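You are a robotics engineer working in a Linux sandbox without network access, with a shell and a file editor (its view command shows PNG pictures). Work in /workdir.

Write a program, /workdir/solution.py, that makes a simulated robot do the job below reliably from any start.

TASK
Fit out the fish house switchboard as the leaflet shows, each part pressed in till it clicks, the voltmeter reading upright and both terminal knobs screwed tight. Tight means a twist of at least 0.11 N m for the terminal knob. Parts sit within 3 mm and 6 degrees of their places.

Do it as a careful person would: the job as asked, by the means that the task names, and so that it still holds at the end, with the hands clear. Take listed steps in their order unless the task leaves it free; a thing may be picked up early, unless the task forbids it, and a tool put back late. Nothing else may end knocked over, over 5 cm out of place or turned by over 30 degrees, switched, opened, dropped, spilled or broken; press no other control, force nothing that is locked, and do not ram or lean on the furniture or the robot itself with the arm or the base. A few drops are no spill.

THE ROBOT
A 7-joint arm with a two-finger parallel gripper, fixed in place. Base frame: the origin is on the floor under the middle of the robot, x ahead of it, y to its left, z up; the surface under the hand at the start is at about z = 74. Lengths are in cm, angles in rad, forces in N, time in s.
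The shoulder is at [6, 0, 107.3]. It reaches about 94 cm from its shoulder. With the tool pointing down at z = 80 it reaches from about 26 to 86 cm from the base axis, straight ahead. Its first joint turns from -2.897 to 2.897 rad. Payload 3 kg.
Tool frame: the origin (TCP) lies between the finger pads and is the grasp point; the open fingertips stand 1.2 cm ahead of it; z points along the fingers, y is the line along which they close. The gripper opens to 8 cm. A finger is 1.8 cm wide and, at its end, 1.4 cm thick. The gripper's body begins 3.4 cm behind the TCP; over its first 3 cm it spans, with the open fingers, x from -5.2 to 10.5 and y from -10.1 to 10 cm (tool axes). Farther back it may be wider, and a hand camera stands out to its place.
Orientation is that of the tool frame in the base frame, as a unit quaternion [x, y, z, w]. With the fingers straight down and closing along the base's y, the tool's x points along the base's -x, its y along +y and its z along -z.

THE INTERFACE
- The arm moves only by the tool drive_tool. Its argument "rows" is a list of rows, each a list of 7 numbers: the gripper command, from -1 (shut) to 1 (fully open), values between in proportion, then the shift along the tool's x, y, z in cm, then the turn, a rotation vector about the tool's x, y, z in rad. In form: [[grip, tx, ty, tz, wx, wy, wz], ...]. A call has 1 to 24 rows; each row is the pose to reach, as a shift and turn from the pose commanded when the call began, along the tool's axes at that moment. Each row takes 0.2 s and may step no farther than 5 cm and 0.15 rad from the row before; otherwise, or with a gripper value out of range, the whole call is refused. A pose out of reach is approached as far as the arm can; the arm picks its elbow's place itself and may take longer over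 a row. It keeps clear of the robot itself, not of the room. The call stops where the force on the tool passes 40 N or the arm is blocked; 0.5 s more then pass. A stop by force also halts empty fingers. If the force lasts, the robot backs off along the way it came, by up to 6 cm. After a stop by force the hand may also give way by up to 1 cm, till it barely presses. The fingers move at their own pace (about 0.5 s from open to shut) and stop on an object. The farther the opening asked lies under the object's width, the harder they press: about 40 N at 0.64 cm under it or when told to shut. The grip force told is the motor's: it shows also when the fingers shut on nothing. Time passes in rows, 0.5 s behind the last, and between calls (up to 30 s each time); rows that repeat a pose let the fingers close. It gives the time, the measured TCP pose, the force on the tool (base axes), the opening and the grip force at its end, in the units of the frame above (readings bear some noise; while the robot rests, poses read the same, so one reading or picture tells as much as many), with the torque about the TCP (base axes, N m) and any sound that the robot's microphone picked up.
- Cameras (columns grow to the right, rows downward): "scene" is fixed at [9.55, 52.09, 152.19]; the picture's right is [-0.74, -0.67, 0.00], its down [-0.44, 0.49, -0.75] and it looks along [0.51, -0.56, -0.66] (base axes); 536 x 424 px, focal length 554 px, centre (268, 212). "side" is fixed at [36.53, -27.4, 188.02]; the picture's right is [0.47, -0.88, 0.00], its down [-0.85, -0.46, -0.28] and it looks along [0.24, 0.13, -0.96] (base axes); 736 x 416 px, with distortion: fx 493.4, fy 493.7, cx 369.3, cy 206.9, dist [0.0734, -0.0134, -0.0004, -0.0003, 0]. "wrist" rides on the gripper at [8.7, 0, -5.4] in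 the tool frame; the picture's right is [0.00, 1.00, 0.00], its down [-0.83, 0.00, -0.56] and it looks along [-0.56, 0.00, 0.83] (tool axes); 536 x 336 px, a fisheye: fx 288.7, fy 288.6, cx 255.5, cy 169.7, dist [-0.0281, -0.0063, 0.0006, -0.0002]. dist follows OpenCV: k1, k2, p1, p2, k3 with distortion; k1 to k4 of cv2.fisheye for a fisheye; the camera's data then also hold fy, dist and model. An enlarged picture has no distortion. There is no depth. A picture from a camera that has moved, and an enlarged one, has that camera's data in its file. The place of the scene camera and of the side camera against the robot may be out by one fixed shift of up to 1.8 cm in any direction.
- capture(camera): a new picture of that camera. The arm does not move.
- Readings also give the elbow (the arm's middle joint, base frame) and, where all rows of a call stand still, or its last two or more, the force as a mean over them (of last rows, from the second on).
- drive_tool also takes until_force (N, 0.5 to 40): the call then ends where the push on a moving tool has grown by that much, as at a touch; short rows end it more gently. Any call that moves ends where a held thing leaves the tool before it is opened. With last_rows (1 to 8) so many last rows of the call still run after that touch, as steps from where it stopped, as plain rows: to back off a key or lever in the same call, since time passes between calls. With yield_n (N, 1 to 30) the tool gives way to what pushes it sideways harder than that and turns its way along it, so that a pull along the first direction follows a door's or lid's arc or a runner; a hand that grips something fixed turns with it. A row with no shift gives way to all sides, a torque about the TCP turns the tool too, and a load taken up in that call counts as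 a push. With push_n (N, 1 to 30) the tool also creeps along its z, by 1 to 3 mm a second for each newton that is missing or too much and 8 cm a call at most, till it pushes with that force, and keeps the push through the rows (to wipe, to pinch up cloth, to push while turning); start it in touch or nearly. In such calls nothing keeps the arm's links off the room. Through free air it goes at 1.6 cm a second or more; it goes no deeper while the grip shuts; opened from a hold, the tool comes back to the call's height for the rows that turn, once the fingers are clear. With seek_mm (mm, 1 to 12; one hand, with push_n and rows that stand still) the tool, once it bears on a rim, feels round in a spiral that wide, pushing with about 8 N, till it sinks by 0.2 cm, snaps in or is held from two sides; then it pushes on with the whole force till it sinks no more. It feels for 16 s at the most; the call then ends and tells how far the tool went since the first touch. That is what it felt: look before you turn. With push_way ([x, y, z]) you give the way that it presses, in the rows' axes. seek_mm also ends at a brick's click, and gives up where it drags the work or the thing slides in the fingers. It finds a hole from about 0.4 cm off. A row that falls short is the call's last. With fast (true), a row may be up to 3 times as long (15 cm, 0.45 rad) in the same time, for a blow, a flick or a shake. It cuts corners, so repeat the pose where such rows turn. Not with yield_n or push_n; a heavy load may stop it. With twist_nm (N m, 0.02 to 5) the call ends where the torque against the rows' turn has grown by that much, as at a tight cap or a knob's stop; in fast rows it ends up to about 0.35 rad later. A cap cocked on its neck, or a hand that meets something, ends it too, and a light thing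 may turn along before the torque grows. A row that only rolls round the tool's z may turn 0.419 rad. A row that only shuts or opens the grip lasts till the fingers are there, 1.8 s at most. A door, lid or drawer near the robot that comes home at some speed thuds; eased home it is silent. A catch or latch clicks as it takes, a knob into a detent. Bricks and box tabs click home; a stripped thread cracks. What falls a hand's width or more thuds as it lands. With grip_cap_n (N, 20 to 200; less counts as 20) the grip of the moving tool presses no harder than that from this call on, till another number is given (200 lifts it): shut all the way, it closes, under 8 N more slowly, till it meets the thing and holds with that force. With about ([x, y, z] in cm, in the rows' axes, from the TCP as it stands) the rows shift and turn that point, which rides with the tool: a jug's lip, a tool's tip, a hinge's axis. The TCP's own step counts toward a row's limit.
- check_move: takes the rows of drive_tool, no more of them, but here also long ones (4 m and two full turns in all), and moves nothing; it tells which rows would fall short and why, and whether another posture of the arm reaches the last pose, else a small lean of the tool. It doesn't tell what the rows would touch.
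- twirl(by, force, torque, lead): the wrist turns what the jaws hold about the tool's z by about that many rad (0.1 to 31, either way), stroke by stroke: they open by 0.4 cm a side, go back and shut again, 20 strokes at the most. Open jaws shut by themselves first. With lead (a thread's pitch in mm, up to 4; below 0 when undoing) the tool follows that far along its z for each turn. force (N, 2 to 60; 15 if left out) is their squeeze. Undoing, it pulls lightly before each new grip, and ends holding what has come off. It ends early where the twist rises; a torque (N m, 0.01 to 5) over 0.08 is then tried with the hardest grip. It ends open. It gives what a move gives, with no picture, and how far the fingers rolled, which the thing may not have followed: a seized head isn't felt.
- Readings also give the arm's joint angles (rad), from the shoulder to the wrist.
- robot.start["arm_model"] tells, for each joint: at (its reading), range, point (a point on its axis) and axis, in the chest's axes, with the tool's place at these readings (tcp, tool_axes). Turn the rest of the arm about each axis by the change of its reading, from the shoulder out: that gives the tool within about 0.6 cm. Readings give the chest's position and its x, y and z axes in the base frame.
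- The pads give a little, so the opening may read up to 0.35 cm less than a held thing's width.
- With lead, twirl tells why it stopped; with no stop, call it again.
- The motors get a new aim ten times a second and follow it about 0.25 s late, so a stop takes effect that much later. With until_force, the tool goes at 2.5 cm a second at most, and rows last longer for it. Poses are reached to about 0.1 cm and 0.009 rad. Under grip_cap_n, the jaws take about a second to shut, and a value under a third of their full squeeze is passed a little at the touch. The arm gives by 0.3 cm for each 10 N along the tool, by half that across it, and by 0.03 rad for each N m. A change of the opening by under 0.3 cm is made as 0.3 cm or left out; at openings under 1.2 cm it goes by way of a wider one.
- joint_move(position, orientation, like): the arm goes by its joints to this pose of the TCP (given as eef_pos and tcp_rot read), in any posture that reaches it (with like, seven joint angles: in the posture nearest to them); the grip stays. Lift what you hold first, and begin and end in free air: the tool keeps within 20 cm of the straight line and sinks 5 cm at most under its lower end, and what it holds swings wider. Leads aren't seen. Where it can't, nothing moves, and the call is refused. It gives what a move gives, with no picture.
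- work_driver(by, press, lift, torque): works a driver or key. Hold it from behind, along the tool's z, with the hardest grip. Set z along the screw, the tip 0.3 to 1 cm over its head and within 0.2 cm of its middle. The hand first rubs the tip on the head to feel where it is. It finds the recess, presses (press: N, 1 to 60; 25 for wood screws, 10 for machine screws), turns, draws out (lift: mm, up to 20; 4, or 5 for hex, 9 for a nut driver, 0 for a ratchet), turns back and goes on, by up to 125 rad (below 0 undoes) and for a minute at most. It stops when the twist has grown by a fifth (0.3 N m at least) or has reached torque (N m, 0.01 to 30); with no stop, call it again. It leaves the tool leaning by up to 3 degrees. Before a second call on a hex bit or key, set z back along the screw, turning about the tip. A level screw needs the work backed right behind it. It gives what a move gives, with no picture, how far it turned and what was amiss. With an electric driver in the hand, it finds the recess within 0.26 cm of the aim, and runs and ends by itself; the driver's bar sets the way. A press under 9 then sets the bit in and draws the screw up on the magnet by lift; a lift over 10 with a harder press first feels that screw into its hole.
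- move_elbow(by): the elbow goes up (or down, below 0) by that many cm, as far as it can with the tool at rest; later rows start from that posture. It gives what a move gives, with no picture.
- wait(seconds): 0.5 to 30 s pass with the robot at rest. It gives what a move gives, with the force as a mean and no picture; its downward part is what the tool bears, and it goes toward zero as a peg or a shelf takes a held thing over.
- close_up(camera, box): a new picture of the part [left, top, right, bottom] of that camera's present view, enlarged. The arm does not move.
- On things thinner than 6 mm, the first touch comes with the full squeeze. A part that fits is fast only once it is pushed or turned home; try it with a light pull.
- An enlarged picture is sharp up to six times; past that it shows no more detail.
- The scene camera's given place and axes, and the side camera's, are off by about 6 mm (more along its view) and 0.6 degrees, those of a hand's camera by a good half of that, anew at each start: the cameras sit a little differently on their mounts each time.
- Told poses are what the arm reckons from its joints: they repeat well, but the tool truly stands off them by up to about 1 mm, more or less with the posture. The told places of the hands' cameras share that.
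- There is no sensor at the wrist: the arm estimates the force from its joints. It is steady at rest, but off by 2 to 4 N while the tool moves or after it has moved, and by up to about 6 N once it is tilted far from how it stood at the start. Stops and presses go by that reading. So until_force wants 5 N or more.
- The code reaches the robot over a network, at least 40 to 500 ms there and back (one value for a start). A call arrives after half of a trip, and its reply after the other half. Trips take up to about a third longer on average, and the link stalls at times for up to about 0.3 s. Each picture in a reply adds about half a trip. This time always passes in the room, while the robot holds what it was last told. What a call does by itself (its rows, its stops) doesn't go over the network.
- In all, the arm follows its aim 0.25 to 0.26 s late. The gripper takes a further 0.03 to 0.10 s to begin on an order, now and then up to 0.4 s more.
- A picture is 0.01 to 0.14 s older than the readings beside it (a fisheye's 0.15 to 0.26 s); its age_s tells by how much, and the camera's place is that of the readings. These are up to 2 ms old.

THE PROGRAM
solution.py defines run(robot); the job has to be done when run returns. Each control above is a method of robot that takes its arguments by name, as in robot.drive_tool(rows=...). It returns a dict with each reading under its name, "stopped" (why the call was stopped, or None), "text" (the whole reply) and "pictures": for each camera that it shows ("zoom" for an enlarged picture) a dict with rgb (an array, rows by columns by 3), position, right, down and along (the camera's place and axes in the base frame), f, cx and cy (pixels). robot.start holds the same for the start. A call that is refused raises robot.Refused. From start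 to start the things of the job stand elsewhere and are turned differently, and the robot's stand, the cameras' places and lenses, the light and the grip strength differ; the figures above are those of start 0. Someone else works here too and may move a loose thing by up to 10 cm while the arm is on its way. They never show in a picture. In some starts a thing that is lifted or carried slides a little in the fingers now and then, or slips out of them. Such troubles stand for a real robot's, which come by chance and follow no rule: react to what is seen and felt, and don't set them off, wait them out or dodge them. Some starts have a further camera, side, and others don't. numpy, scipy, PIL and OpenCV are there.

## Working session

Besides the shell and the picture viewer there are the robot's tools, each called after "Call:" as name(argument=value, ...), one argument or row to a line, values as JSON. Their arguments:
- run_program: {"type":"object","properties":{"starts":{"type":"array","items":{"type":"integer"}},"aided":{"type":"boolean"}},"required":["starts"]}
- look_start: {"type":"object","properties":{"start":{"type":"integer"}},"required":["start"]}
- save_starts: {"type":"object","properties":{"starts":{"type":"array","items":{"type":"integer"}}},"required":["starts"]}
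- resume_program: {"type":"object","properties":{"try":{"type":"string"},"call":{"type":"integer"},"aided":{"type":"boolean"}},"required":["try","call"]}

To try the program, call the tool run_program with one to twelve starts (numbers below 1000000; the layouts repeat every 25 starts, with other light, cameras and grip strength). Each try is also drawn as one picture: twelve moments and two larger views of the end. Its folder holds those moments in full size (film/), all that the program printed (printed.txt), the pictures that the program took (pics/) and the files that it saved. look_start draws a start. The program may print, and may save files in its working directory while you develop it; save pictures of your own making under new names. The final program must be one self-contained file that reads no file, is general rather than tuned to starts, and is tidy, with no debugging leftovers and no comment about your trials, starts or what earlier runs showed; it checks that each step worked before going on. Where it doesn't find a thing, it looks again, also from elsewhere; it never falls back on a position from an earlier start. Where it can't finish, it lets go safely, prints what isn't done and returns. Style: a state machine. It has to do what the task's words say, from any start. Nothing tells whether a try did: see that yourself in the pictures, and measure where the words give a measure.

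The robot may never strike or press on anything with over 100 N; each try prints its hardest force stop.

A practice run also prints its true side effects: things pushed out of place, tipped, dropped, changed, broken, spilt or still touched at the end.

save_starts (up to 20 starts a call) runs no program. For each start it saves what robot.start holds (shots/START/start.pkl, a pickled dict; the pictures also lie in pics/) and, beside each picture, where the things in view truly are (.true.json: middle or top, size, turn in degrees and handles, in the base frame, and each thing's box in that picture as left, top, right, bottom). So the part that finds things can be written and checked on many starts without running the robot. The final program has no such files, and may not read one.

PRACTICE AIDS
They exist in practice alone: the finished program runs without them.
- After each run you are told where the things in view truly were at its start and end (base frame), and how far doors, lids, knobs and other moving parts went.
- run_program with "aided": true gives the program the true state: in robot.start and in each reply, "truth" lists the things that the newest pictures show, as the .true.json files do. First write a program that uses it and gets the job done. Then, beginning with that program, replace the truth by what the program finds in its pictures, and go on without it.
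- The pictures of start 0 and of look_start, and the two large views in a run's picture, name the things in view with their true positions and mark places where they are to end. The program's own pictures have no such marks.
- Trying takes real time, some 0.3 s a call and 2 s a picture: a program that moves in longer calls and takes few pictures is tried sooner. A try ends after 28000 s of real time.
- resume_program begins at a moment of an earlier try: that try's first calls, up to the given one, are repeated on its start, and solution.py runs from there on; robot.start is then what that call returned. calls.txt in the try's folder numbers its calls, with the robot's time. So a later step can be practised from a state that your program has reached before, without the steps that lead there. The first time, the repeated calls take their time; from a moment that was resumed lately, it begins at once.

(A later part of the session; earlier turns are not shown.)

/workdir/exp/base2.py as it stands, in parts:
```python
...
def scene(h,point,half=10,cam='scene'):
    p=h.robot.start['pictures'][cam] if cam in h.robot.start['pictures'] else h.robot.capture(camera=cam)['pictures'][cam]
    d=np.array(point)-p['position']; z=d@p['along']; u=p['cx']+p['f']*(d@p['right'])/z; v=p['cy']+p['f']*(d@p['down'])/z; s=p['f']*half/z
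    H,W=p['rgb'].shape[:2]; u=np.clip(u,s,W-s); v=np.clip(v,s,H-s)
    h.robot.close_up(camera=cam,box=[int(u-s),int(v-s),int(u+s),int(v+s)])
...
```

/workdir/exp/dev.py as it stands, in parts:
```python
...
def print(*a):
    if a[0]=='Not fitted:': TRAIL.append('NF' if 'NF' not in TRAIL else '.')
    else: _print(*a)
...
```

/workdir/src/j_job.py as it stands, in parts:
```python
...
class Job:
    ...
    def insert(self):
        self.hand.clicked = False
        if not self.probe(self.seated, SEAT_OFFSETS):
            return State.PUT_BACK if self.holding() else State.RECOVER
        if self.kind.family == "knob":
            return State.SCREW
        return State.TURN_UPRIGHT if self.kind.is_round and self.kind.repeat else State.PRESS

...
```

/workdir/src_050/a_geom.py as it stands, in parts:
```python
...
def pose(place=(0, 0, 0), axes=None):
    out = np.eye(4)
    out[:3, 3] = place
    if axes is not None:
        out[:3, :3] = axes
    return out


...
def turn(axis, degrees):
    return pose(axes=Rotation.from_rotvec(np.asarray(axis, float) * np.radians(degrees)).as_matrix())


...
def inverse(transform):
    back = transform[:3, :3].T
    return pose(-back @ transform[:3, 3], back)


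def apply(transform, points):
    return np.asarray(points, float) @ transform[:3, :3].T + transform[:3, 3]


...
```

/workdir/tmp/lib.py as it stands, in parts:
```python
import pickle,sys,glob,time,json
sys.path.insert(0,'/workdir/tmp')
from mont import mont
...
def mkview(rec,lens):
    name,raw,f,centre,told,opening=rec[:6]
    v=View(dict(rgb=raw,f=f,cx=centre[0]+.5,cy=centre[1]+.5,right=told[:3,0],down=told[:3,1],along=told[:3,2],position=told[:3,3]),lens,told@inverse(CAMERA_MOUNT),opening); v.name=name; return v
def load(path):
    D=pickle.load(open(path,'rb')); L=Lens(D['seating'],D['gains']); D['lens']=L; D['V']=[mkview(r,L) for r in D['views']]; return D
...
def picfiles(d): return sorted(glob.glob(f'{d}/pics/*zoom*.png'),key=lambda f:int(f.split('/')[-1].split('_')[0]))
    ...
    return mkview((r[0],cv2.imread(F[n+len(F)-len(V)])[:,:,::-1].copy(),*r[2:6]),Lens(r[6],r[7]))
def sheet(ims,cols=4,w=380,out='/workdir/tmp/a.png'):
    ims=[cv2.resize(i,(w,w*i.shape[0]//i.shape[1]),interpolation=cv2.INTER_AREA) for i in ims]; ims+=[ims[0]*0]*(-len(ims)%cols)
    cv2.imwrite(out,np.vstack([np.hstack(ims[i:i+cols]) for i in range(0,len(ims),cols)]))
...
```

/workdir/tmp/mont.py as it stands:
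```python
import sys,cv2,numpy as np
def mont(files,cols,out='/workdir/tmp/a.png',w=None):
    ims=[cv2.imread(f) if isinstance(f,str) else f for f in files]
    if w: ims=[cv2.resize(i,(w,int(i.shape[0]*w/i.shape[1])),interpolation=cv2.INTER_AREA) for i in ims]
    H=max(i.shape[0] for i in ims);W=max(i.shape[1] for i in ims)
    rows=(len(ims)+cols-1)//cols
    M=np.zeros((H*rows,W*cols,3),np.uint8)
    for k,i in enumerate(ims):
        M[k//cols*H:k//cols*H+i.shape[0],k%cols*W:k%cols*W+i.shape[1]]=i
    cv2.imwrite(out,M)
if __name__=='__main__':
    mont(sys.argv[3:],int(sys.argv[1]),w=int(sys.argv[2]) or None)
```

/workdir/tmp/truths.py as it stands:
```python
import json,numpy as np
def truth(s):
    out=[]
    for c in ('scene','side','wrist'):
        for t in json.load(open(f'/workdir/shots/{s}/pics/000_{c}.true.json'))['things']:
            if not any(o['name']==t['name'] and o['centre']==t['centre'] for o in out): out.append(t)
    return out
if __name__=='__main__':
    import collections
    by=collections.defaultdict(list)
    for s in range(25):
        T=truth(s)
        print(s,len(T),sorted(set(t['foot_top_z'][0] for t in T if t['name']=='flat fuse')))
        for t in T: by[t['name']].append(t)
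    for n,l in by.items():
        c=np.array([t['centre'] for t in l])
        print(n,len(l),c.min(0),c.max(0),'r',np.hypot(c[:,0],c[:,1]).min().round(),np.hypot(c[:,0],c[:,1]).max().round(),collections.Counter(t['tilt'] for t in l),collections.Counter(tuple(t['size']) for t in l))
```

Call:
run_program(
  starts=[160,161,162,163,164,165,166,167,168,169,170,171],
)

```text
start 160: the program ran to its end; ended at 1565 s after 960 calls; force stops 2, the hardest at 40 N; side effects: none; picture: runs/050_start160/film.png
truly, at the start (base frame, cm): flat fuse middle [38.8, -43.9, 74.2], turned -127.0 degrees; flat fuse middle [60.9, -30.7, 74.2], turned 136.0 degrees; flat fuse middle [75.7, -38.6, 74.2], turned -53.0 degrees; flat fuse middle [69.5, -31.6, 74.2], turned 118.0 degrees; flat fuse middle [78.9, -45.8, 74.2], turned -25.0 degrees; flat fuse middle [45.6, -35.6, 74.2], turned 23.0 degrees; fuse cover middle [59.5, -54.0, 75.2], turned -40.0 degrees; cube relay middle [55.4, 17.2, 75.4], turned -40.0 degrees; cube relay middle [48.9, 2.6, 75.4], turned 116.0 degrees; rocker switch middle [55.5, 34.6, 75.2], turned -134.0 degrees; rocker switch middle [81.2, 21.3, 75.2], turned -165.0 degrees; rocker switch middle [70.7, 12.1, 75.2], turned 175.0 degrees; voltmeter middle [93.9, 13.0, 75.8], turned -149.0 degrees; usb charger middle [61.0, 27.9, 75.8], turned 160.0 degrees; power outlet middle [43.2, 12.6, 75.8], turned 86.0 degrees; dome lamp middle [76.6, -6.0, 75.7], turned 25.0 degrees
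truly, at the end (base frame, cm): flat fuse middle [63.6, -20.1, 79.9], turned 90.0 degrees; flat fuse middle [63.6, -22.6, 79.9], turned 90.0 degrees; flat fuse middle [61.0, -20.1, 79.9], turned 90.0 degrees; flat fuse middle [61.0, -22.6, 79.9], turned 90.0 degrees; flat fuse middle [58.4, -20.1, 79.9], turned 90.0 degrees; flat fuse middle [58.4, -22.6, 79.9], turned 90.0 degrees; fuse cover middle [61.0, -21.3, 80.0], turned -90.0 degrees; cube relay middle [64.0, -0.5, 80.3], turned -90.0 degrees; cube relay middle [64.0, -6.2, 80.3], turned 90.0 degrees; rocker switch middle [58.0, -0.5, 78.1], turned 90.0 degrees; rocker switch middle [58.0, -6.2, 78.1], turned 90.0 degrees; rocker switch middle [58.0, -11.9, 78.1], turned 90.0 degrees; voltmeter middle [69.8, -0.5, 77.7], turned -90.0 degrees; usb charger middle [69.8, -6.2, 77.7], turned 90.0 degrees; power outlet middle [69.8, -11.9, 77.7], turned 35.0 degrees; dome lamp middle [64.0, -11.9, 78.2], turned 16.0 degrees
Missed by the jaws: red fuse

start 161: the program ran to its end; ended at 1385 s after 879 calls; force stops 0; side effects: none; picture: runs/050_start161/film.png
truly, at the start (base frame, cm): flat fuse middle [77.4, -35.1, 74.2], turned 28.0 degrees; flat fuse middle [50.4, 4.8, 74.2], turned 2.0 degrees; flat fuse middle [48.9, 12.2, 74.2], turned -8.0 degrees; flat fuse middle [78.3, -1.6, 74.2], turned -136.0 degrees; flat fuse middle [49.4, -8.9, 74.2], turned 79.0 degrees; flat fuse middle [68.8, -20.9, 74.2], turned -15.0 degrees; fuse cover middle [66.5, -31.6, 75.2], turned 71.0 degrees; cube relay middle [55.9, 40.9, 75.4], turned -45.0 degrees; cube relay middle [60.0, 23.5, 75.4], turned -79.0 degrees; rocker switch middle [71.9, 41.4, 75.2], turned 165.0 degrees;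 rocker switch middle [66.0, 23.0, 75.2], turned 82.0 degrees; rocker switch middle [41.5, 14.8, 75.2], turned 76.0 degrees; voltmeter middle [87.3, 31.9, 75.8], turned -79.0 degrees; usb charger middle [77.9, 15.8, 75.8], turned -56.0 degrees; power outlet middle [77.2, 8.9, 75.8], turned -126.0 degrees; dome lamp middle [80.3, 30.2, 75.7], turned -22.0 degrees
truly, at the end (base frame, cm): flat fuse middle [63.6, -10.1, 79.9], turned -90.0 degrees; flat fuse middle [63.6, -12.5, 79.9], turned -90.0 degrees; flat fuse middle [58.4, -12.5, 79.9], turned -90.0 degrees; flat fuse middle [61.0, -12.5, 79.9], turned -90.0 degrees; flat fuse middle [58.4, -10.1, 79.9], turned -90.0 degrees; flat fuse middle [61.0, -10.0, 79.9], turned -90.0 degrees; fuse cover middle [61.0, -11.3, 80.0], turned 90.0 degrees; cube relay middle [64.0, 3.9, 80.3], turned -90.0 degrees; cube relay middle [64.0, 9.5, 80.3], turned -90.0 degrees; rocker switch middle [58.0, 9.5, 78.1], turned 90.0 degrees; rocker switch middle [58.0, 3.8, 78.1], turned 90.0 degrees; rocker switch middle [58.0, -1.9, 78.1], turned 90.0 degrees; voltmeter middle [69.8, 9.5, 77.7], turned -90.0 degrees; usb charger middle [69.8, 3.8, 77.7], turned -90.0 degrees; power outlet middle [69.8, -1.9, 77.7], turned -125.0 degrees; dome lamp middle [64.0, -1.9, 78.2], turned -43.0 degrees

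start 162: the program ran to its end; ended at 1396 s after 849 calls; force stops 4, the hardest at 40 N; side effects: none; picture: runs/050_start162/film.png
truly, at the start (base frame, cm): flat fuse middle [58.4, -20.3, 74.2], turned 125.0 degrees; flat fuse middle [68.3, -20.4, 74.2], turned 102.0 degrees; flat fuse middle [79.5, -9.4, 74.2], turned 114.0 degrees; flat fuse middle [48.9, -42.0, 74.2], turned 46.0 degrees; flat fuse middle [46.9, -9.3, 74.2], turned -109.0 degrees; flat fuse middle [74.4, -37.9, 74.2], turned -73.0 degrees; fuse cover middle [71.7, -28.3, 75.2], turned -165.0 degrees; cube relay middle [43.0, 7.6, 75.4], turned -40.0 degrees; cube relay middle [51.9, 8.4, 75.4], turned -89.0 degrees; rocker switch middle [37.4, 22.9, 75.2], turned -34.0 degrees; rocker switch middle [63.5, 29.4, 75.2], turned 150.0 degrees; rocker switch middle [44.9, 0.1, 75.2], turned -115.0 degrees; voltmeter middle [90.1, 27.5, 75.8], turned 91.0 degrees; usb charger middle [62.5, 18.8, 75.8], turned 3.0 degrees; power outlet middle [78.2, -3.2, 75.8], turned 154.0 degrees; dome lamp middle [68.3, 41.4, 75.7], turned 101.0 degrees
truly, at the end (base frame, cm): flat fuse middle [61.0, -12.6, 79.9], turned 90.0 degrees; flat fuse middle [63.6, -12.5, 79.9], turned 90.0 degrees; flat fuse middle [58.4, -12.5, 79.9], turned 90.0 degrees; flat fuse middle [63.6, -10.0, 79.9], turned 90.0 degrees; flat fuse middle [58.4, -10.1, 79.9], turned 90.0 degrees; flat fuse middle [61.0, -10.1, 79.9], turned 90.0 degrees; fuse cover middle [61.0, -11.3, 80.0], turned -90.0 degrees; cube relay middle [64.0, 9.6, 80.3], turned -90.0 degrees; cube relay middle [64.0, 3.8, 80.3], turned -90.0 degrees; rocker switch middle [58.0, 9.5, 78.1], turned -90.0 degrees; rocker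 switch middle [58.0, 3.8, 78.1], turned 90.0 degrees; rocker switch middle [58.0, -1.9, 78.1], turned -90.0 degrees; voltmeter middle [69.8, 9.5, 77.7], turned -90.0 degrees; usb charger middle [69.8, 3.8, 77.7], turned -90.0 degrees; power outlet middle [69.8, -1.9, 77.7], turned 159.0 degrees; dome lamp middle [64.0, -1.9, 78.2], turned 50.0 degrees

start 163: the program ran to its end; ended at 1507 s after 912 calls; force stops 0; side effects: none; picture: runs/050_start163/film.png
truly, at the start (base frame, cm): flat fuse middle [69.3, -12.6, 74.2], turned 155.0 degrees; flat fuse middle [51.1, -2.3, 74.2], turned 66.0 degrees; flat fuse middle [56.2, 8.0, 74.2], turned 60.0 degrees; flat fuse middle [75.6, -21.3, 74.2], turned -88.0 degrees; flat fuse middle [52.8, -19.1, 74.2], turned -20.0 degrees; flat fuse middle [51.9, -10.4, 74.2], turned -52.0 degrees; fuse cover middle [80.9, -9.4, 75.2], turned -126.0 degrees; cube relay middle [53.1, 58.1, 75.4], turned -55.0 degrees; cube relay middle [49.1, 43.5, 75.4], turned 22.0 degrees; rocker switch middle [50.0, 5.9, 75.2], turned 1.0 degrees; rocker switch middle [44.0, 14.6, 75.2], turned -125.0 degrees; rocker switch middle [54.2, 20.7, 75.2], turned 129.0 degrees; voltmeter middle [69.4, 35.8, 75.8], turned -102.0 degrees; usb charger middle [47.1, 50.9, 75.8], turned 124.0 degrees; power outlet middle [76.0, 43.5, 75.8], turned 27.0 degrees; dome lamp middle [51.5, 36.1, 75.7], turned -20.0 degrees
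truly, at the end (base frame, cm): flat fuse middle [68.6, 4.9, 79.9], turned -90.0 degrees; flat fuse middle [63.4, 5.0, 79.9], turned -90.0 degrees; flat fuse middle [63.4, 2.5, 79.9], turned -90.0 degrees; flat fuse middle [66.0, 2.5, 79.9], turned 90.0 degrees; flat fuse middle [68.6, 2.5, 79.9], turned -90.0 degrees; flat fuse middle [66.0, 4.9, 79.9], turned -90.0 degrees; fuse cover middle [66.0, 3.7, 80.0], turned -90.0 degrees; cube relay middle [69.0, 18.9, 80.3], turned -90.0 degrees; cube relay middle [69.0, 24.6, 80.3], turned 90.0 degrees; rocker switch middle [63.0, 24.5, 78.1], turned -90.0 degrees; rocker switch middle [63.0, 18.8, 78.1], turned -90.0 degrees; rocker switch middle [63.0, 13.1, 78.1], turned 90.0 degrees; voltmeter middle [74.8, 24.5, 77.7], turned -90.0 degrees; usb charger middle [74.8, 18.8, 77.7], turned 90.0 degrees; power outlet middle [74.8, 13.1, 77.7], turned -22.0 degrees; dome lamp middle [69.0, 13.1, 78.2], turned -33.0 degrees
Slipped out of the jaws: red fuse
Slipped out of the jaws: red rocker

start 164: the program ran to its end; ended at 1590 s after 981 calls; force stops 1, the hardest at 40 N; side effects: none; picture: runs/050_start164/film.png
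truly, at the start (base frame, cm): flat fuse middle [78.6, 13.8, 74.2], turned -66.0 degrees; flat fuse middle [35.7, -11.3, 74.2], turned 147.0 degrees; flat fuse middle [37.9, 4.0, 74.2], turned 101.0 degrees; flat fuse middle [77.7, 8.0, 74.2], turned -34.0 degrees; flat fuse middle [62.5, -8.8, 74.2], turned 2.0 degrees; flat fuse middle [78.6, -15.2, 74.2], turned 121.0 degrees; fuse cover middle [68.6, -27.5, 75.2], turned -121.0 degrees; cube relay middle [39.6, 16.9, 75.4], turned 150.0 degrees; cube relay middle [46.7, 31.7, 75.4], turned -111.0 degrees; rocker switch middle [50.4, 41.1, 75.2], turned -35.0 degrees; rocker switch middle [77.3, 46.9, 75.2], turned -179.0 degrees; rocker switch middle [58.6, 37.0, 75.2], turned -81.0 degrees; voltmeter middle [66.7, 33.5, 75.8], turned 90.0 degrees; usb charger middle [53.7, 51.3, 75.8], turned 16.0 degrees; power outlet middle [74.0, 52.5, 75.8], turned -16.0 degrees; dome lamp middle [77.5, 31.0, 75.7], turned -33.0 degrees
truly, at the end (base frame, cm): flat fuse middle [61.0, 2.4, 79.9], turned -90.0 degrees; flat fuse middle [63.6, 2.5, 79.9], turned -90.0 degrees; flat fuse middle [58.4, 2.5, 79.9], turned -90.0 degrees; flat fuse middle [63.6, 5.0, 79.9], turned -90.0 degrees; flat fuse middle [58.4, 5.0, 79.9], turned -90.0 degrees; flat fuse middle [61.0, 4.9, 79.9], turned -90.0 degrees; fuse cover middle [61.0, 3.7, 80.0], turned -90.0 degrees; cube relay middle [64.0, 18.8, 80.3], turned 90.0 degrees; cube relay middle [64.0, 24.5, 80.4], turned 90.0 degrees; rocker switch middle [58.0, 24.5, 78.1], turned -90.0 degrees; rocker switch middle [58.0, 18.8, 78.1], turned 90.0 degrees; rocker switch middle [58.0, 13.1, 78.1], turned -90.0 degrees; voltmeter middle [69.8, 24.5, 77.7], turned -90.0 degrees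; usb charger middle [69.8, 18.8, 77.7], turned -91.0 degrees; power outlet middle [69.8, 13.1, 77.7], turned -11.0 degrees; dome lamp middle [64.0, 13.1, 78.2], turned -61.0 degrees
Slipped out of the jaws: relay
Slipped out of the jaws: relay
Slipped out of the jaws: blue rocker
Slipped out of the jaws: blue rocker

start 165: the program ran to its end; ended at 1651 s after 929 calls; force stops 0; side effects: none; picture: runs/050_start165/film.png
truly, at the start (base frame, cm): flat fuse middle [68.7, -13.7, 74.2], turned 15.0 degrees; flat fuse middle [89.2, 4.4, 74.2], turned 12.0 degrees; flat fuse middle [50.6, 17.7, 74.2], turned -84.0 degrees; flat fuse middle [71.9, -4.2, 74.2], turned 91.0 degrees; flat fuse middle [51.7, 7.0, 74.2], turned -97.0 degrees; flat fuse middle [73.5, -10.6, 74.2], turned -32.0 degrees; fuse cover middle [84.1, -9.5, 75.2], turned 75.0 degrees; cube relay middle [62.0, 43.4, 75.4], turned 167.0 degrees; cube relay middle [55.7, 43.8, 75.4], turned -29.0 degrees; rocker switch middle [51.8, 35.4, 75.2], turned -169.0 degrees; rocker switch middle [42.2, 43.7, 75.2], turned 34.0 degrees; rocker switch middle [57.3, 66.7, 75.2], turned -28.0 degrees; voltmeter middle [83.2, 10.5, 75.8], turned -38.0 degrees; usb charger middle [83.0, 36.1, 75.8], turned 117.0 degrees; power outlet middle [69.0, 51.1, 75.8], turned -133.0 degrees; dome lamp middle [66.8, 63.2, 75.7], turned -46.0 degrees
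truly, at the end (base frame, cm): flat fuse middle [68.6, 14.9, 79.9], turned -90.0 degrees; flat fuse middle [63.4, 15.0, 79.9], turned -90.0 degrees; flat fuse middle [66.0, 14.9, 79.9], turned -90.0 degrees; flat fuse middle [66.0, 12.4, 79.9], turned -90.0 degrees; flat fuse middle [68.6, 12.5, 79.9], turned -90.0 degrees; flat fuse middle [63.4, 12.5, 79.9], turned -90.0 degrees; fuse cover middle [66.0, 13.7, 80.0], turned 90.0 degrees; cube relay middle [69.0, 28.8, 80.3], turned 90.0 degrees; cube relay middle [69.0, 34.5, 80.3], turned -90.0 degrees; rocker switch middle [63.0, 34.5, 78.1], turned 90.0 degrees; rocker switch middle [63.0, 28.8, 78.1], turned -90.0 degrees; rocker switch middle [63.0, 23.1, 78.1], turned -90.0 degrees; voltmeter middle [74.8, 34.5, 77.7], turned -90.0 degrees; usb charger middle [74.8, 28.8, 77.7], turned 90.0 degrees; power outlet middle [74.8, 23.1, 77.7], turned -176.0 degrees; dome lamp middle [69.0, 23.1, 78.2], turned -122.0 degrees

start 166: the program ran to its end; ended at 1621 s after 999 calls; force stops 2, the hardest at 40 N; side effects: none; picture: runs/050_start166/film.png
truly, at the start (base frame, cm): flat fuse middle [43.9, -3.1, 74.2], turned 56.0 degrees; flat fuse middle [80.4, -2.4, 74.2], turned -128.0 degrees; flat fuse middle [49.6, -8.7, 74.2], turned -139.0 degrees; flat fuse middle [76.9, -12.6, 74.2], turned 180.0 degrees; flat fuse middle [82.8, -38.3, 74.2], turned 162.0 degrees; flat fuse middle [65.2, -28.6, 74.2], turned -74.0 degrees; fuse cover middle [74.2, -27.7, 75.2], turned 115.0 degrees; cube relay middle [61.0, 29.4, 75.4], turned 124.0 degrees; cube relay middle [84.4, 34.9, 75.4], turned 59.0 degrees; rocker switch middle [86.4, 25.9, 75.2], turned 106.0 degrees;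 rocker switch middle [68.3, 25.1, 75.2], turned 1.0 degrees; rocker switch middle [69.7, 32.4, 75.2], turned 73.0 degrees; voltmeter middle [37.4, 34.5, 75.8], turned 156.0 degrees; usb charger middle [48.7, 10.0, 75.8], turned -64.0 degrees; power outlet middle [66.8, 38.4, 75.8], turned 39.0 degrees; dome lamp middle [79.0, 14.8, 75.7], turned 123.0 degrees
truly, at the end (base frame, cm): flat fuse middle [63.6, -10.1, 79.9], turned -90.0 degrees; flat fuse middle [63.6, -12.5, 79.9], turned -90.0 degrees; flat fuse middle [58.4, -12.6, 79.9], turned -90.0 degrees; flat fuse middle [61.0, -12.6, 79.9], turned -90.0 degrees; flat fuse middle [58.4, -10.1, 79.9], turned -90.0 degrees; flat fuse middle [61.0, -10.0, 79.9], turned -90.0 degrees; fuse cover middle [61.0, -11.3, 80.0], turned 90.0 degrees; cube relay middle [64.0, 9.5, 80.3], turned 90.0 degrees; cube relay middle [64.0, 3.8, 80.3], turned 90.0 degrees; rocker switch middle [58.0, 9.5, 78.1], turned 90.0 degrees; rocker switch middle [58.0, 3.8, 78.1], turned -90.0 degrees; rocker switch middle [58.0, -1.9, 78.1], turned 90.0 degrees; voltmeter middle [69.8, 9.5, 77.7], turned -89.0 degrees; usb charger middle [69.8, 3.8, 77.7], turned -90.0 degrees; power outlet middle [69.8, -1.9, 77.7], turned -3.0 degrees; dome lamp middle [64.0, -1.9, 78.2], turned 117.0 degrees
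Slipped out of the jaws: yellow fuse
Slipped out of the jaws: blue fuse
Missed by the jaws: blue fuse
Slipped out of the jaws: blue fuse

start 167: the program ran to its end; ended at 1550 s after 875 calls; force stops 1, the hardest at 40 N; side effects: none; picture: runs/050_start167/film.png
truly, at the start (base frame, cm): flat fuse middle [39.3, -45.1, 74.2], turned 70.0 degrees; flat fuse middle [43.5, 0.4, 74.2], turned 16.0 degrees; flat fuse middle [77.5, -20.8, 74.2], turned 110.0 degrees; flat fuse middle [69.1, -37.2, 74.2], turned -171.0 degrees; flat fuse middle [61.2, -37.5, 74.2], turned 156.0 degrees; flat fuse middle [63.5, -51.4, 74.2], turned -35.0 degrees; fuse cover middle [78.8, -41.3, 75.2], turned 101.0 degrees; cube relay middle [59.3, 10.6, 75.4], turned -151.0 degrees; cube relay middle [49.6, -17.3, 75.4], turned -135.0 degrees; rocker switch middle [53.8, 19.2, 75.2], turned -134.0 degrees; rocker switch middle [39.0, 12.3, 75.2], turned 28.0 degrees; rocker switch middle [56.8, 33.0, 75.2], turned 13.0 degrees; voltmeter middle [82.6, 22.1, 75.8], turned 30.0 degrees; usb charger middle [30.6, 12.1, 75.8], turned -93.0 degrees; power outlet middle [69.6, 11.4, 75.8], turned -81.0 degrees; dome lamp middle [61.4, 21.8, 75.7], turned -134.0 degrees
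truly, at the end (base frame, cm): flat fuse middle [63.6, -20.1, 79.9], turned 90.0 degrees; flat fuse middle [58.4, -20.1, 79.9], turned 90.0 degrees; flat fuse middle [58.4, -22.6, 79.9], turned 90.0 degrees; flat fuse middle [61.0, -22.6, 79.9], turned 90.0 degrees; flat fuse middle [63.6, -22.6, 79.9], turned 90.0 degrees; flat fuse middle [61.0, -20.0, 79.9], turned 90.0 degrees; fuse cover middle [61.0, -21.3, 80.0], turned 90.0 degrees; cube relay middle [64.0, -0.5, 80.3], turned -90.0 degrees; cube relay middle [64.0, -6.2, 80.3], turned -90.0 degrees; rocker switch middle [58.0, -0.5, 78.1], turned -90.0 degrees; rocker switch middle [58.0, -6.2, 78.1], turned -90.0 degrees; rocker switch middle [58.0, -11.9, 78.1], turned -90.0 degrees; voltmeter middle [69.8, -0.5, 77.7], turned -90.0 degrees; usb charger middle [69.8, -6.2, 77.7], turned -90.0 degrees; power outlet middle [69.8, -11.9, 77.7], turned -132.0 degrees; dome lamp middle [64.0, -11.9, 78.2], turned -139.0 degrees

start 168: the program ran to its end; ended at 1512 s after 959 calls; force stops 0; side effects: none; picture: runs/050_start168/film.png
truly, at the start (base frame, cm): flat fuse middle [44.7, -3.3, 74.2], turned -135.0 degrees; flat fuse middle [64.9, -23.1, 74.2], turned -114.0 degrees; flat fuse middle [43.7, -19.4, 74.2], turned 89.0 degrees; flat fuse middle [75.5, -30.0, 74.2], turned 100.0 degrees; flat fuse middle [79.8, -20.3, 74.2], turned -134.0 degrees; flat fuse middle [77.1, -9.9, 74.2], turned -95.0 degrees; fuse cover middle [66.1, -43.6, 75.2], turned 106.0 degrees; cube relay middle [79.1, -4.2, 75.4], turned 41.0 degrees; cube relay middle [39.6, 30.4, 75.4], turned 7.0 degrees; rocker switch middle [47.1, 19.4, 75.2], turned -158.0 degrees; rocker switch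 middle [53.6, 26.8, 75.2], turned -37.0 degrees; rocker switch middle [83.9, 34.0, 75.2], turned -152.0 degrees; voltmeter middle [73.2, 33.7, 75.8], turned -93.0 degrees; usb charger middle [55.1, 20.1, 75.8], turned -81.0 degrees; power outlet middle [80.4, 15.0, 75.8], turned 20.0 degrees; dome lamp middle [73.5, 22.6, 75.7], turned 128.0 degrees
truly, at the end (base frame, cm): flat fuse middle [61.0, -12.6, 79.9], turned -90.0 degrees; flat fuse middle [63.6, -12.6, 79.9], turned -90.0 degrees; flat fuse middle [61.0, -10.1, 79.9], turned -90.0 degrees; flat fuse middle [63.6, -10.1, 79.9], turned -90.0 degrees; flat fuse middle [58.4, -10.0, 80.0], turned -90.0 degrees; flat fuse middle [58.4, -12.6, 79.9], turned -90.0 degrees; fuse cover middle [61.0, -11.3, 80.0], turned 90.0 degrees; cube relay middle [64.0, 3.8, 80.3], turned -90.0 degrees; cube relay middle [64.0, 9.6, 80.3], turned -90.0 degrees; rocker switch middle [58.0, 9.5, 78.2], turned 90.0 degrees; rocker switch middle [58.0, 3.8, 78.1], turned -90.0 degrees; rocker switch middle [58.0, -1.9, 78.1], turned 90.0 degrees; voltmeter middle [69.8, 9.5, 77.7], turned -90.0 degrees; usb charger middle [69.8, 3.8, 77.7], turned -90.0 degrees; power outlet middle [69.8, -1.9, 77.7], turned 19.0 degrees; dome lamp middle [64.0, -1.9, 78.2], turned 148.0 degrees
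Slipped out of the jaws: relay
Slipped out of the jaws: relay

start 169: the program ran to its end; ended at 1655 s after 990 calls; force stops 2, the hardest at 40 N; side effects: none; picture: runs/050_start169/film.png
truly, at the start (base frame, cm): flat fuse middle [55.6, 28.8, 74.2], turned 60.0 degrees; flat fuse middle [71.3, 4.2, 74.2], turned -53.0 degrees; flat fuse middle [68.1, -3.8, 74.2], turned 109.0 degrees; flat fuse middle [48.4, -11.9, 74.2], turned -23.0 degrees; flat fuse middle [50.3, 26.2, 74.2], turned 33.0 degrees; flat fuse middle [50.0, 20.2, 74.2], turned 61.0 degrees; fuse cover middle [84.3, 4.8, 75.2], turned -34.0 degrees; cube relay middle [40.4, 40.1, 75.4], turned 121.0 degrees; cube relay middle [46.3, 64.3, 75.4], turned -129.0 degrees; rocker switch middle [57.4, 47.1, 75.2], turned 109.0 degrees; rocker switch middle [47.9, 56.3, 75.2], turned 63.0 degrees; rocker switch middle [57.1, 23.5, 75.2], turned 165.0 degrees; voltmeter middle [85.0, 32.2, 75.8], turned 23.0 degrees; usb charger middle [73.0, 51.1, 75.8], turned -140.0 degrees; power outlet middle [60.0, 66.9, 75.8], turned -151.0 degrees; dome lamp middle [63.1, 54.8, 75.7], turned 90.0 degrees
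truly, at the end (base frame, cm): flat fuse middle [66.0, 17.5, 79.9], turned -90.0 degrees; flat fuse middle [63.4, 20.0, 79.9], turned -90.0 degrees; flat fuse middle [66.0, 20.0, 79.9], turned -90.0 degrees; flat fuse middle [68.6, 20.0, 79.9], turned -90.0 degrees; flat fuse middle [68.6, 17.5, 79.9], turned -90.0 degrees; flat fuse middle [63.4, 17.5, 79.9], turned -90.0 degrees; fuse cover middle [66.0, 18.7, 80.0], turned -90.0 degrees; cube relay middle [69.0, 39.5, 80.4], turned 90.0 degrees; cube relay middle [69.0, 33.9, 80.3], turned 90.0 degrees; rocker switch middle [63.0, 39.5, 78.1], turned -90.0 degrees; rocker switch middle [63.0, 33.8, 78.1], turned 90.0 degrees; rocker switch middle [63.0, 28.1, 78.1], turned 90.0 degrees; voltmeter middle [74.8, 39.5, 77.7], turned -90.0 degrees; usb charger middle [74.8, 33.8, 77.7], turned -90.0 degrees; power outlet middle [74.8, 28.1, 77.7], turned -150.0 degrees; dome lamp middle [69.0, 28.1, 78.2], turned -132.0 degrees
Slipped out of the jaws: relay
Slipped out of the jaws: green rocker
Slipped out of the jaws: blue rocker
Slipped out of the jaws: blue rocker

start 170: the program ran to its end; ended at 1483 s after 901 calls; force stops 1, the hardest at 40 N; side effects: none; picture: runs/050_start170/film.png
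truly, at the start (base frame, cm): flat fuse middle [81.2, 10.0, 74.2], turned -8.0 degrees; flat fuse middle [78.7, 4.9, 74.2], turned 20.0 degrees; flat fuse middle [45.6, -1.3, 74.2], turned 10.0 degrees; flat fuse middle [47.2, 18.4, 74.2], turned 141.0 degrees; flat fuse middle [52.9, 10.6, 74.2], turned 95.0 degrees; flat fuse middle [83.8, 24.0, 74.2], turned 4.0 degrees; fuse cover middle [77.2, -21.5, 75.2], turned 34.0 degrees; cube relay middle [58.6, 60.5, 75.4], turned -81.0 degrees; cube relay middle [82.9, 33.2, 75.4], turned -3.0 degrees; rocker switch middle [51.9, 24.2, 75.2], turned -82.0 degrees; rocker switch middle [65.3, 56.8, 75.2], turned 24.0 degrees; rocker switch middle [59.0, 66.0, 75.2], turned -111.0 degrees; voltmeter middle [44.0, 29.6, 75.8], turned -25.0 degrees; usb charger middle [57.0, 41.5, 75.8], turned -126.0 degrees; power outlet middle [57.1, 48.1, 75.8], turned -109.0 degrees; dome lamp middle [73.4, 45.5, 75.7], turned 154.0 degrees
truly, at the end (base frame, cm): flat fuse middle [66.0, 12.5, 79.9], turned -90.0 degrees; flat fuse middle [68.6, 12.5, 79.9], turned -90.0 degrees; flat fuse middle [66.0, 15.0, 79.9], turned -90.0 degrees; flat fuse middle [68.6, 15.0, 79.9], turned -90.0 degrees; flat fuse middle [63.4, 15.0, 79.9], turned -90.0 degrees; flat fuse middle [63.4, 12.5, 79.9], turned -90.0 degrees; fuse cover middle [66.0, 13.7, 80.0], turned 90.0 degrees; cube relay middle [69.0, 34.5, 80.3], turned -90.0 degrees; cube relay middle [69.0, 28.8, 80.3], turned -90.0 degrees; rocker switch middle [63.0, 34.5, 78.1], turned -90.0 degrees; rocker switch middle [63.0, 28.8, 78.1], turned 90.0 degrees; rocker switch middle [63.0, 23.1, 78.1], turned -90.0 degrees; voltmeter middle [74.8, 34.5, 77.7], turned -90.0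 degrees; usb charger middle [74.8, 28.8, 77.7], turned -90.0 degrees; power outlet middle [74.8, 23.1, 77.7], turned -146.0 degrees; dome lamp middle [69.0, 23.1, 78.2], turned 142.0 degrees

start 171: the program ran to its end; ended at 1424 s after 908 calls; force stops 0; side effects: none; picture: runs/050_start171/film.png
truly, at the start (base frame, cm): flat fuse middle [48.0, 4.8, 74.2], turned 165.0 degrees; flat fuse middle [70.7, -22.7, 74.2], turned 121.0 degrees; flat fuse middle [65.1, -13.3, 74.2], turned 22.0 degrees; flat fuse middle [43.0, -25.6, 74.2], turned 105.0 degrees; flat fuse middle [76.9, -33.9, 74.2], turned -132.0 degrees; flat fuse middle [71.8, -16.1, 74.2], turned 117.0 degrees; fuse cover middle [45.3, -5.6, 75.2], turned -151.0 degrees; cube relay middle [66.6, 29.4, 75.4], turned 31.0 degrees; cube relay middle [66.1, 41.4, 75.4], turned 155.0 degrees; rocker switch middle [50.4, 43.9, 75.2], turned -118.0 degrees; rocker switch middle [47.4, 12.9, 75.2], turned -82.0 degrees; rocker switch middle [52.7, 19.8, 75.2], turned -77.0 degrees; voltmeter middle [78.9, 45.1, 75.8], turned -133.0 degrees; usb charger middle [60.0, 52.1, 75.8], turned -145.0 degrees; power outlet middle [52.1, 28.5, 75.8], turned 67.0 degrees; dome lamp middle [43.2, 34.3, 75.7], turned -101.0 degrees
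truly, at the end (base frame, cm): flat fuse middle [61.0, -2.6, 79.9], turned -90.0 degrees; flat fuse middle [63.6, -2.6, 79.9], turned -90.0 degrees; flat fuse middle [61.0, -0.1, 79.9], turned -90.0 degrees; flat fuse middle [63.6, -0.1, 79.9], turned -90.0 degrees; flat fuse middle [58.4, -0.1, 79.9], turned -90.0 degrees; flat fuse middle [58.4, -2.5, 79.9], turned -90.0 degrees; fuse cover middle [61.0, -1.3, 80.0], turned -90.0 degrees; cube relay middle [64.0, 13.8, 80.3], turned -90.0 degrees; cube relay middle [64.0, 19.5, 80.3], turned 90.0 degrees; rocker switch middle [58.0, 19.5, 78.1], turned 90.0 degrees; rocker switch middle [58.0, 13.8, 78.1], turned -90.0 degrees; rocker switch middle [58.0, 8.1, 78.1], turned -90.0 degrees; voltmeter middle [69.8, 19.5, 77.7], turned -90.0 degrees; usb charger middle [69.8, 13.8, 77.7], turned -90.0 degrees; power outlet middle [69.8, 8.1, 77.7], turned 30.0 degrees; dome lamp middle [64.0, 8.1, 78.2], turned -140.0 degrees
```

```bash
cd /workdir; cat runs/050_start160/pics/$(ls runs/050_start160/pics | grep json | tail -1) | head -c 600; echo; cat > tmp/endchk.py <<'E'
import sys; sys.path.insert(0,'/workdir'); sys.path.insert(0,'/workdir/tmp')
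from lib import *
LAMPS={160:(64,-11.9),161:(64,-1.9),162:(64,-1.9),163:(69,13.1),164:(64,13.1),165:(69,23.1),166:(64,-1.9),167:(64,-11.9),168:(64,-1.9),169:(69,28.1),170:(69,23.1),171:(64,8.1)}
tiles=[]
for s,(x,y) in LAMPS.items():
    B=pose((x,y-0.1,78.2))@turn(Z,-90); d=f'runs/050_start{s}'
    calls=[l.split() for l in open(d+'/calls.txt')]; tw=[int(c[0]) for c in calls if c[-1]=='twirl']
    out=[]
    for name,pts,sel in (('knobs',[(5,6.2,1),(13.6,6.2,1),(6.8,6.2,3),(11.8,6.2,3),(9.3,4.5,0),(9.3,8,0)],lambda n:n>tw[-1]),('fuses',[(6.5,-7,1.4),(12,-7,1.4),(6.5,1,2.6),(12,1,2.6)],lambda n:n<tw[0])):
        best=None
        for f in picfiles(d):
            n=int(f.split('/')[-1].split('_')[0]); J=json.load(open(f[:-4]+'.json'))
            T=pose(J['position'],np.c_[J['right'],J['down'],J['along']]); P=apply(inverse(T),apply(B,pts)); px=P[:,:2]/P[:,2:]*J['f']+(J['cx'],J['cy'])
            im=cv2.imread(f); h,w=im.shape[:2]
            ins=((px>0)&(px<(w,h))).all(1).mean()*(P[:,2].min()>3)
            if ins>=0.75 and sel(n): best=(f,px)
        if best is None: out.append(np.zeros((230,230,3),np.uint8)); continue
        im=cv2.imread(best[0]); c=best[1].mean(0); r=np.abs(best[1]-c).max()*1.15
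        M=np.array([[115/r,0,115-c[0]*115/r],[0,115/r,115-c[1]*115/r]]); t=cv2.warpAffine(im,M,(230,230)); cv2.putText(t,f'{s} {best[0].split("/")[-1][:4]}',(3,15),0,.5,(255,255,255),1); out.append(t)
    tiles.append(np.hstack(out))
cv2.imwrite('tmp/a.png',np.vstack([np.hstack(tiles[i:i+3]) for i in range(0,12,3)]))
E
python tmp/endchk.py; ls runs/050_start160/pics | tail -4
```

```text
{"position": [81.79, 14.97, 82.01], "right": [-0.0914, -0.9958, 0.0022], "down": [-0.5271, 0.0503, 0.8483], "along": [-0.8448, 0.0764, -0.5295], "f": 804.6, "cx": 253.3, "cy": 273.2, "age_s": 0.189}
969_zoom.json
969_zoom.png
985_zoom.json
985_zoom.png
```

View /workdir/tmp/a.png

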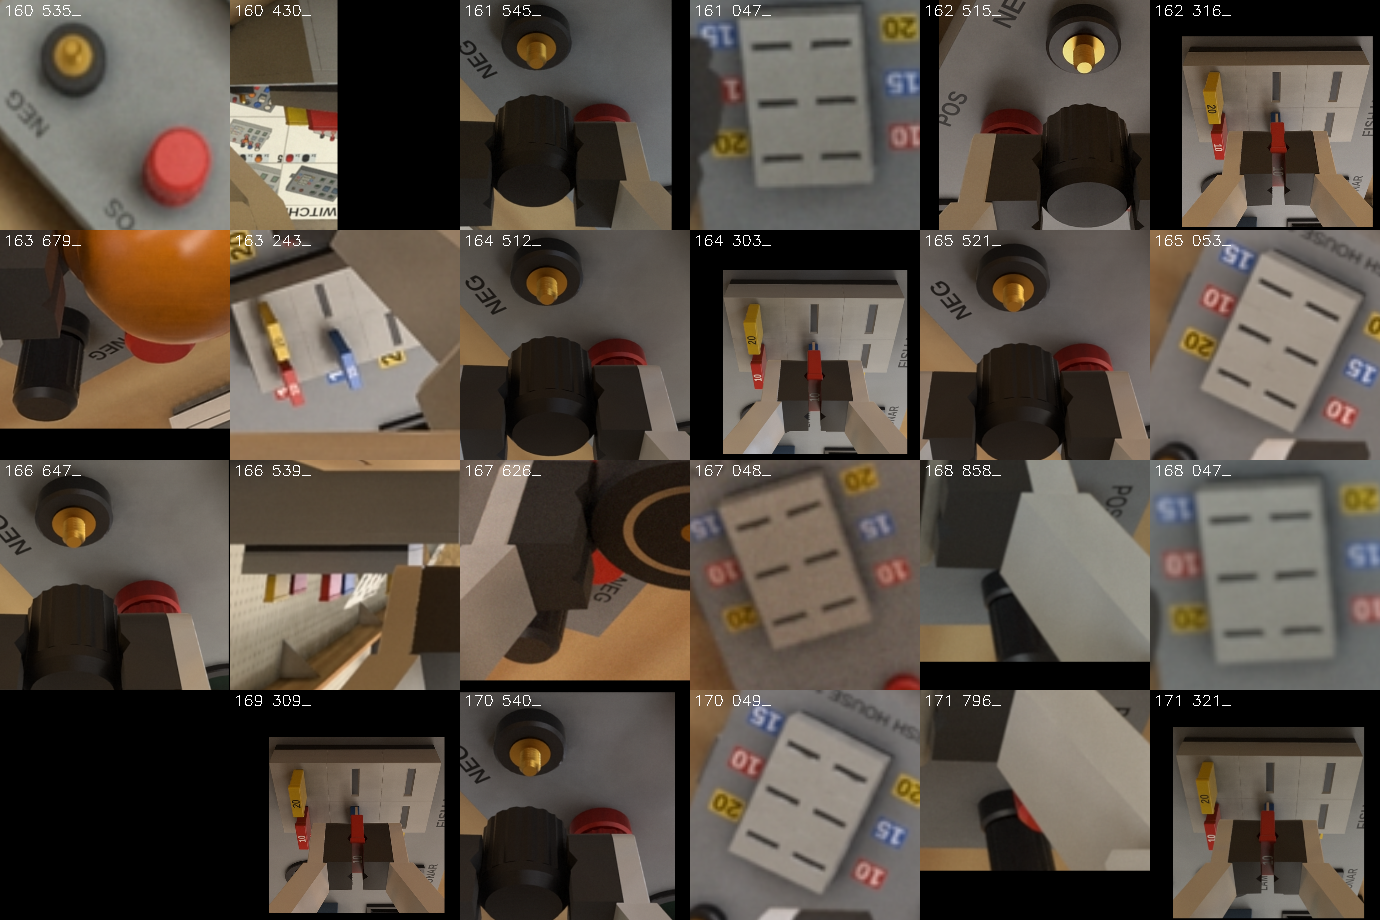

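```bash
cd /workdir && ls runs/050_start160/pics | head -6; python - <<'E'
import cv2,glob,json,numpy as np
LAMPS={160:(64,-11.9),161:(64,-1.9),162:(64,-1.9),163:(69,13.1),164:(64,13.1),165:(69,23.1),166:(64,-1.9),167:(64,-11.9),168:(64,-1.9),169:(69,28.1),170:(69,23.1),171:(64,8.1)}
tiles=[]
for s,(x,y) in LAMPS.items():
    d=f'runs/050_start{s}'; im=cv2.imread(sorted(glob.glob(d+'/film/*.png'))[-1])
    J=json.load(open(sorted(glob.glob(d+'/pics/*scene.json'))[0]))
    P=(np.array([x+2,y-5,79.5])-J['position'])@np.c_[J['right'],J['down'],J['along']]
    k=im.shape[1]/(2*J['cx']); c=(P[:2]/P[2]*J['f']+(J['cx'],J['cy']))*k; r=14*J['f']/P[2]*k
    M=np.array([[175/r,0,175-c[0]*175/r],[0,175/r,150-c[1]*175/r]]); t=cv2.warpAffine(im,M,(350,300),flags=cv2.INTER_CUBIC); cv2.putText(t,str(s),(3,18),0,.6,(255,255,255),2); tiles.append(t)
print(im.shape)
cv2.imwrite('tmp/a.png',np.vstack([np.hstack(tiles[i:i+4]) for i in range(0,12,4)]))
E
```

```text
000_scene.json
000_scene.png
000_side.json
000_side.png
000_wrist.json
000_wrist.png
(400, 640, 3)
```

View /workdir/tmp/a.png

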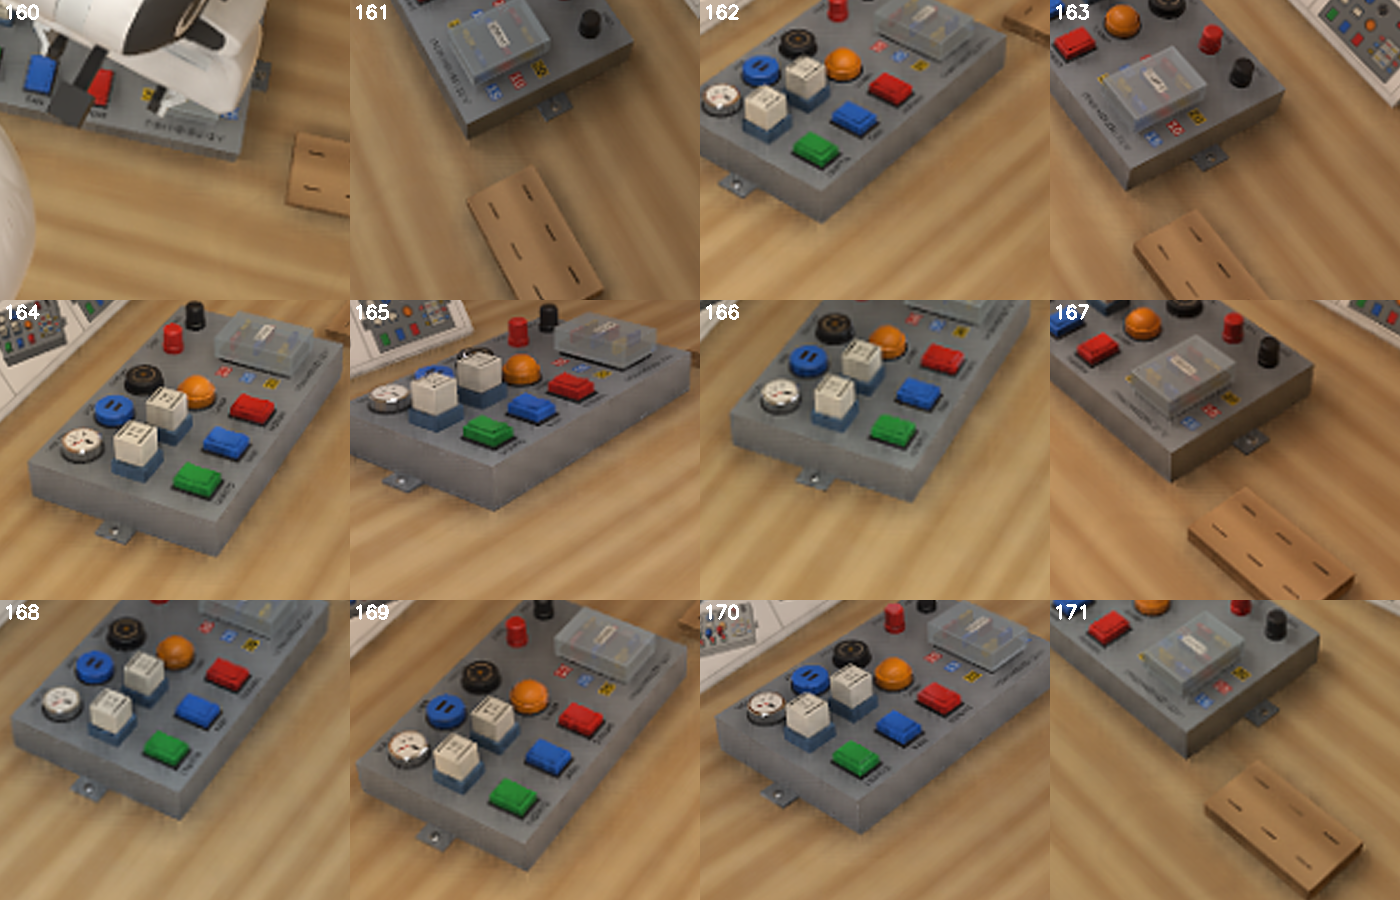

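```bash
cd /workdir && python - <<'E'
import cv2,glob,json,numpy as np
LAMPS={160:(64,-11.9),161:(64,-1.9),162:(64,-1.9),163:(69,13.1),164:(64,13.1),165:(69,23.1),166:(64,-1.9),167:(64,-11.9),168:(64,-1.9),169:(69,28.1),170:(69,23.1),171:(64,8.1)}
tiles=[]
for s,(x,y) in LAMPS.items():
    d=f'runs/050_start{s}'; im=cv2.imread(sorted(glob.glob(d+'/film/*.png'))[-1])
    J=json.load(open(d+'/pics/000_scene.json'))
    P=(np.array([x+2,y-6,79.5])-J['position'])@np.c_[J['right'],J['down'],J['along']]
    k=400/424; c=(P[:2]/P[2]*J['f']+(J['cx'],J['cy']))*k+((640-536*k)/2,0); r=13*J['f']/P[2]*k
    M=np.array([[175/r,0,175-c[0]*175/r],[0,175/r,150-c[1]*175/r]]); t=cv2.warpAffine(im,M,(350,300),flags=cv2.INTER_CUBIC)
    if s==160: t=cv2.resize(cv2.imread(d+'/film.png')[600:1000,700:1167],(350,300),interpolation=cv2.INTER_AREA)
    cv2.putText(t,str(s),(3,18),0,.6,(255,255,255),2); tiles.append(t)
cv2.imwrite('tmp/a.png',np.vstack([np.hstack(tiles[i:i+4]) for i in range(0,12,4)]))
E
cat src_050/*.py | cmp - solution.py && cmp solution.py runs/050_start171/solution.py && echo same; cat runs/050_*/printed.txt | cut -d: -f1 | sort | uniq -c
```

```text
same
      2 Missed by the jaws
     15 Slipped out of the jaws
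```

View /workdir/tmp/a.png

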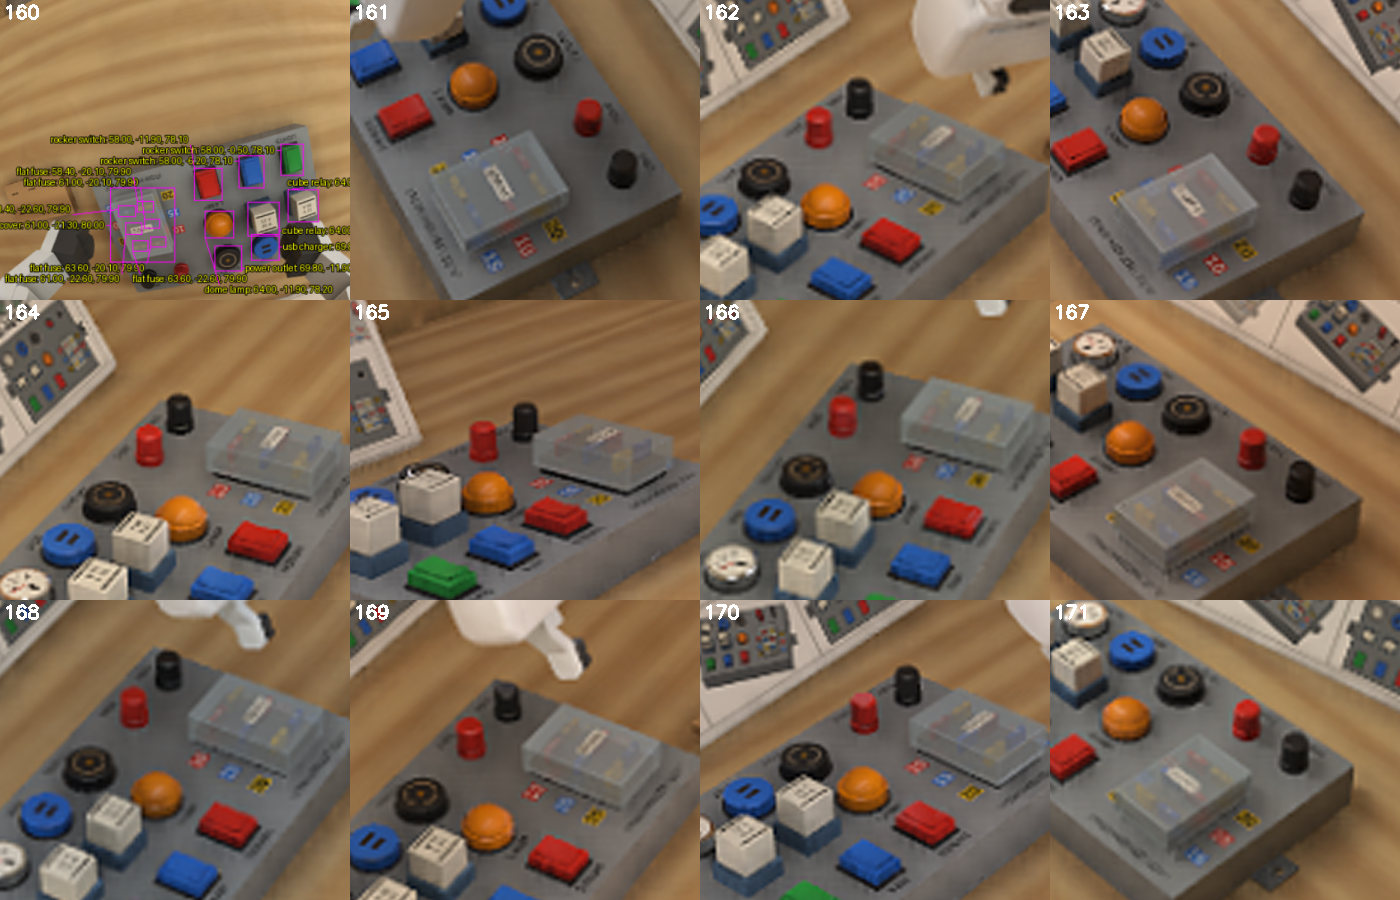

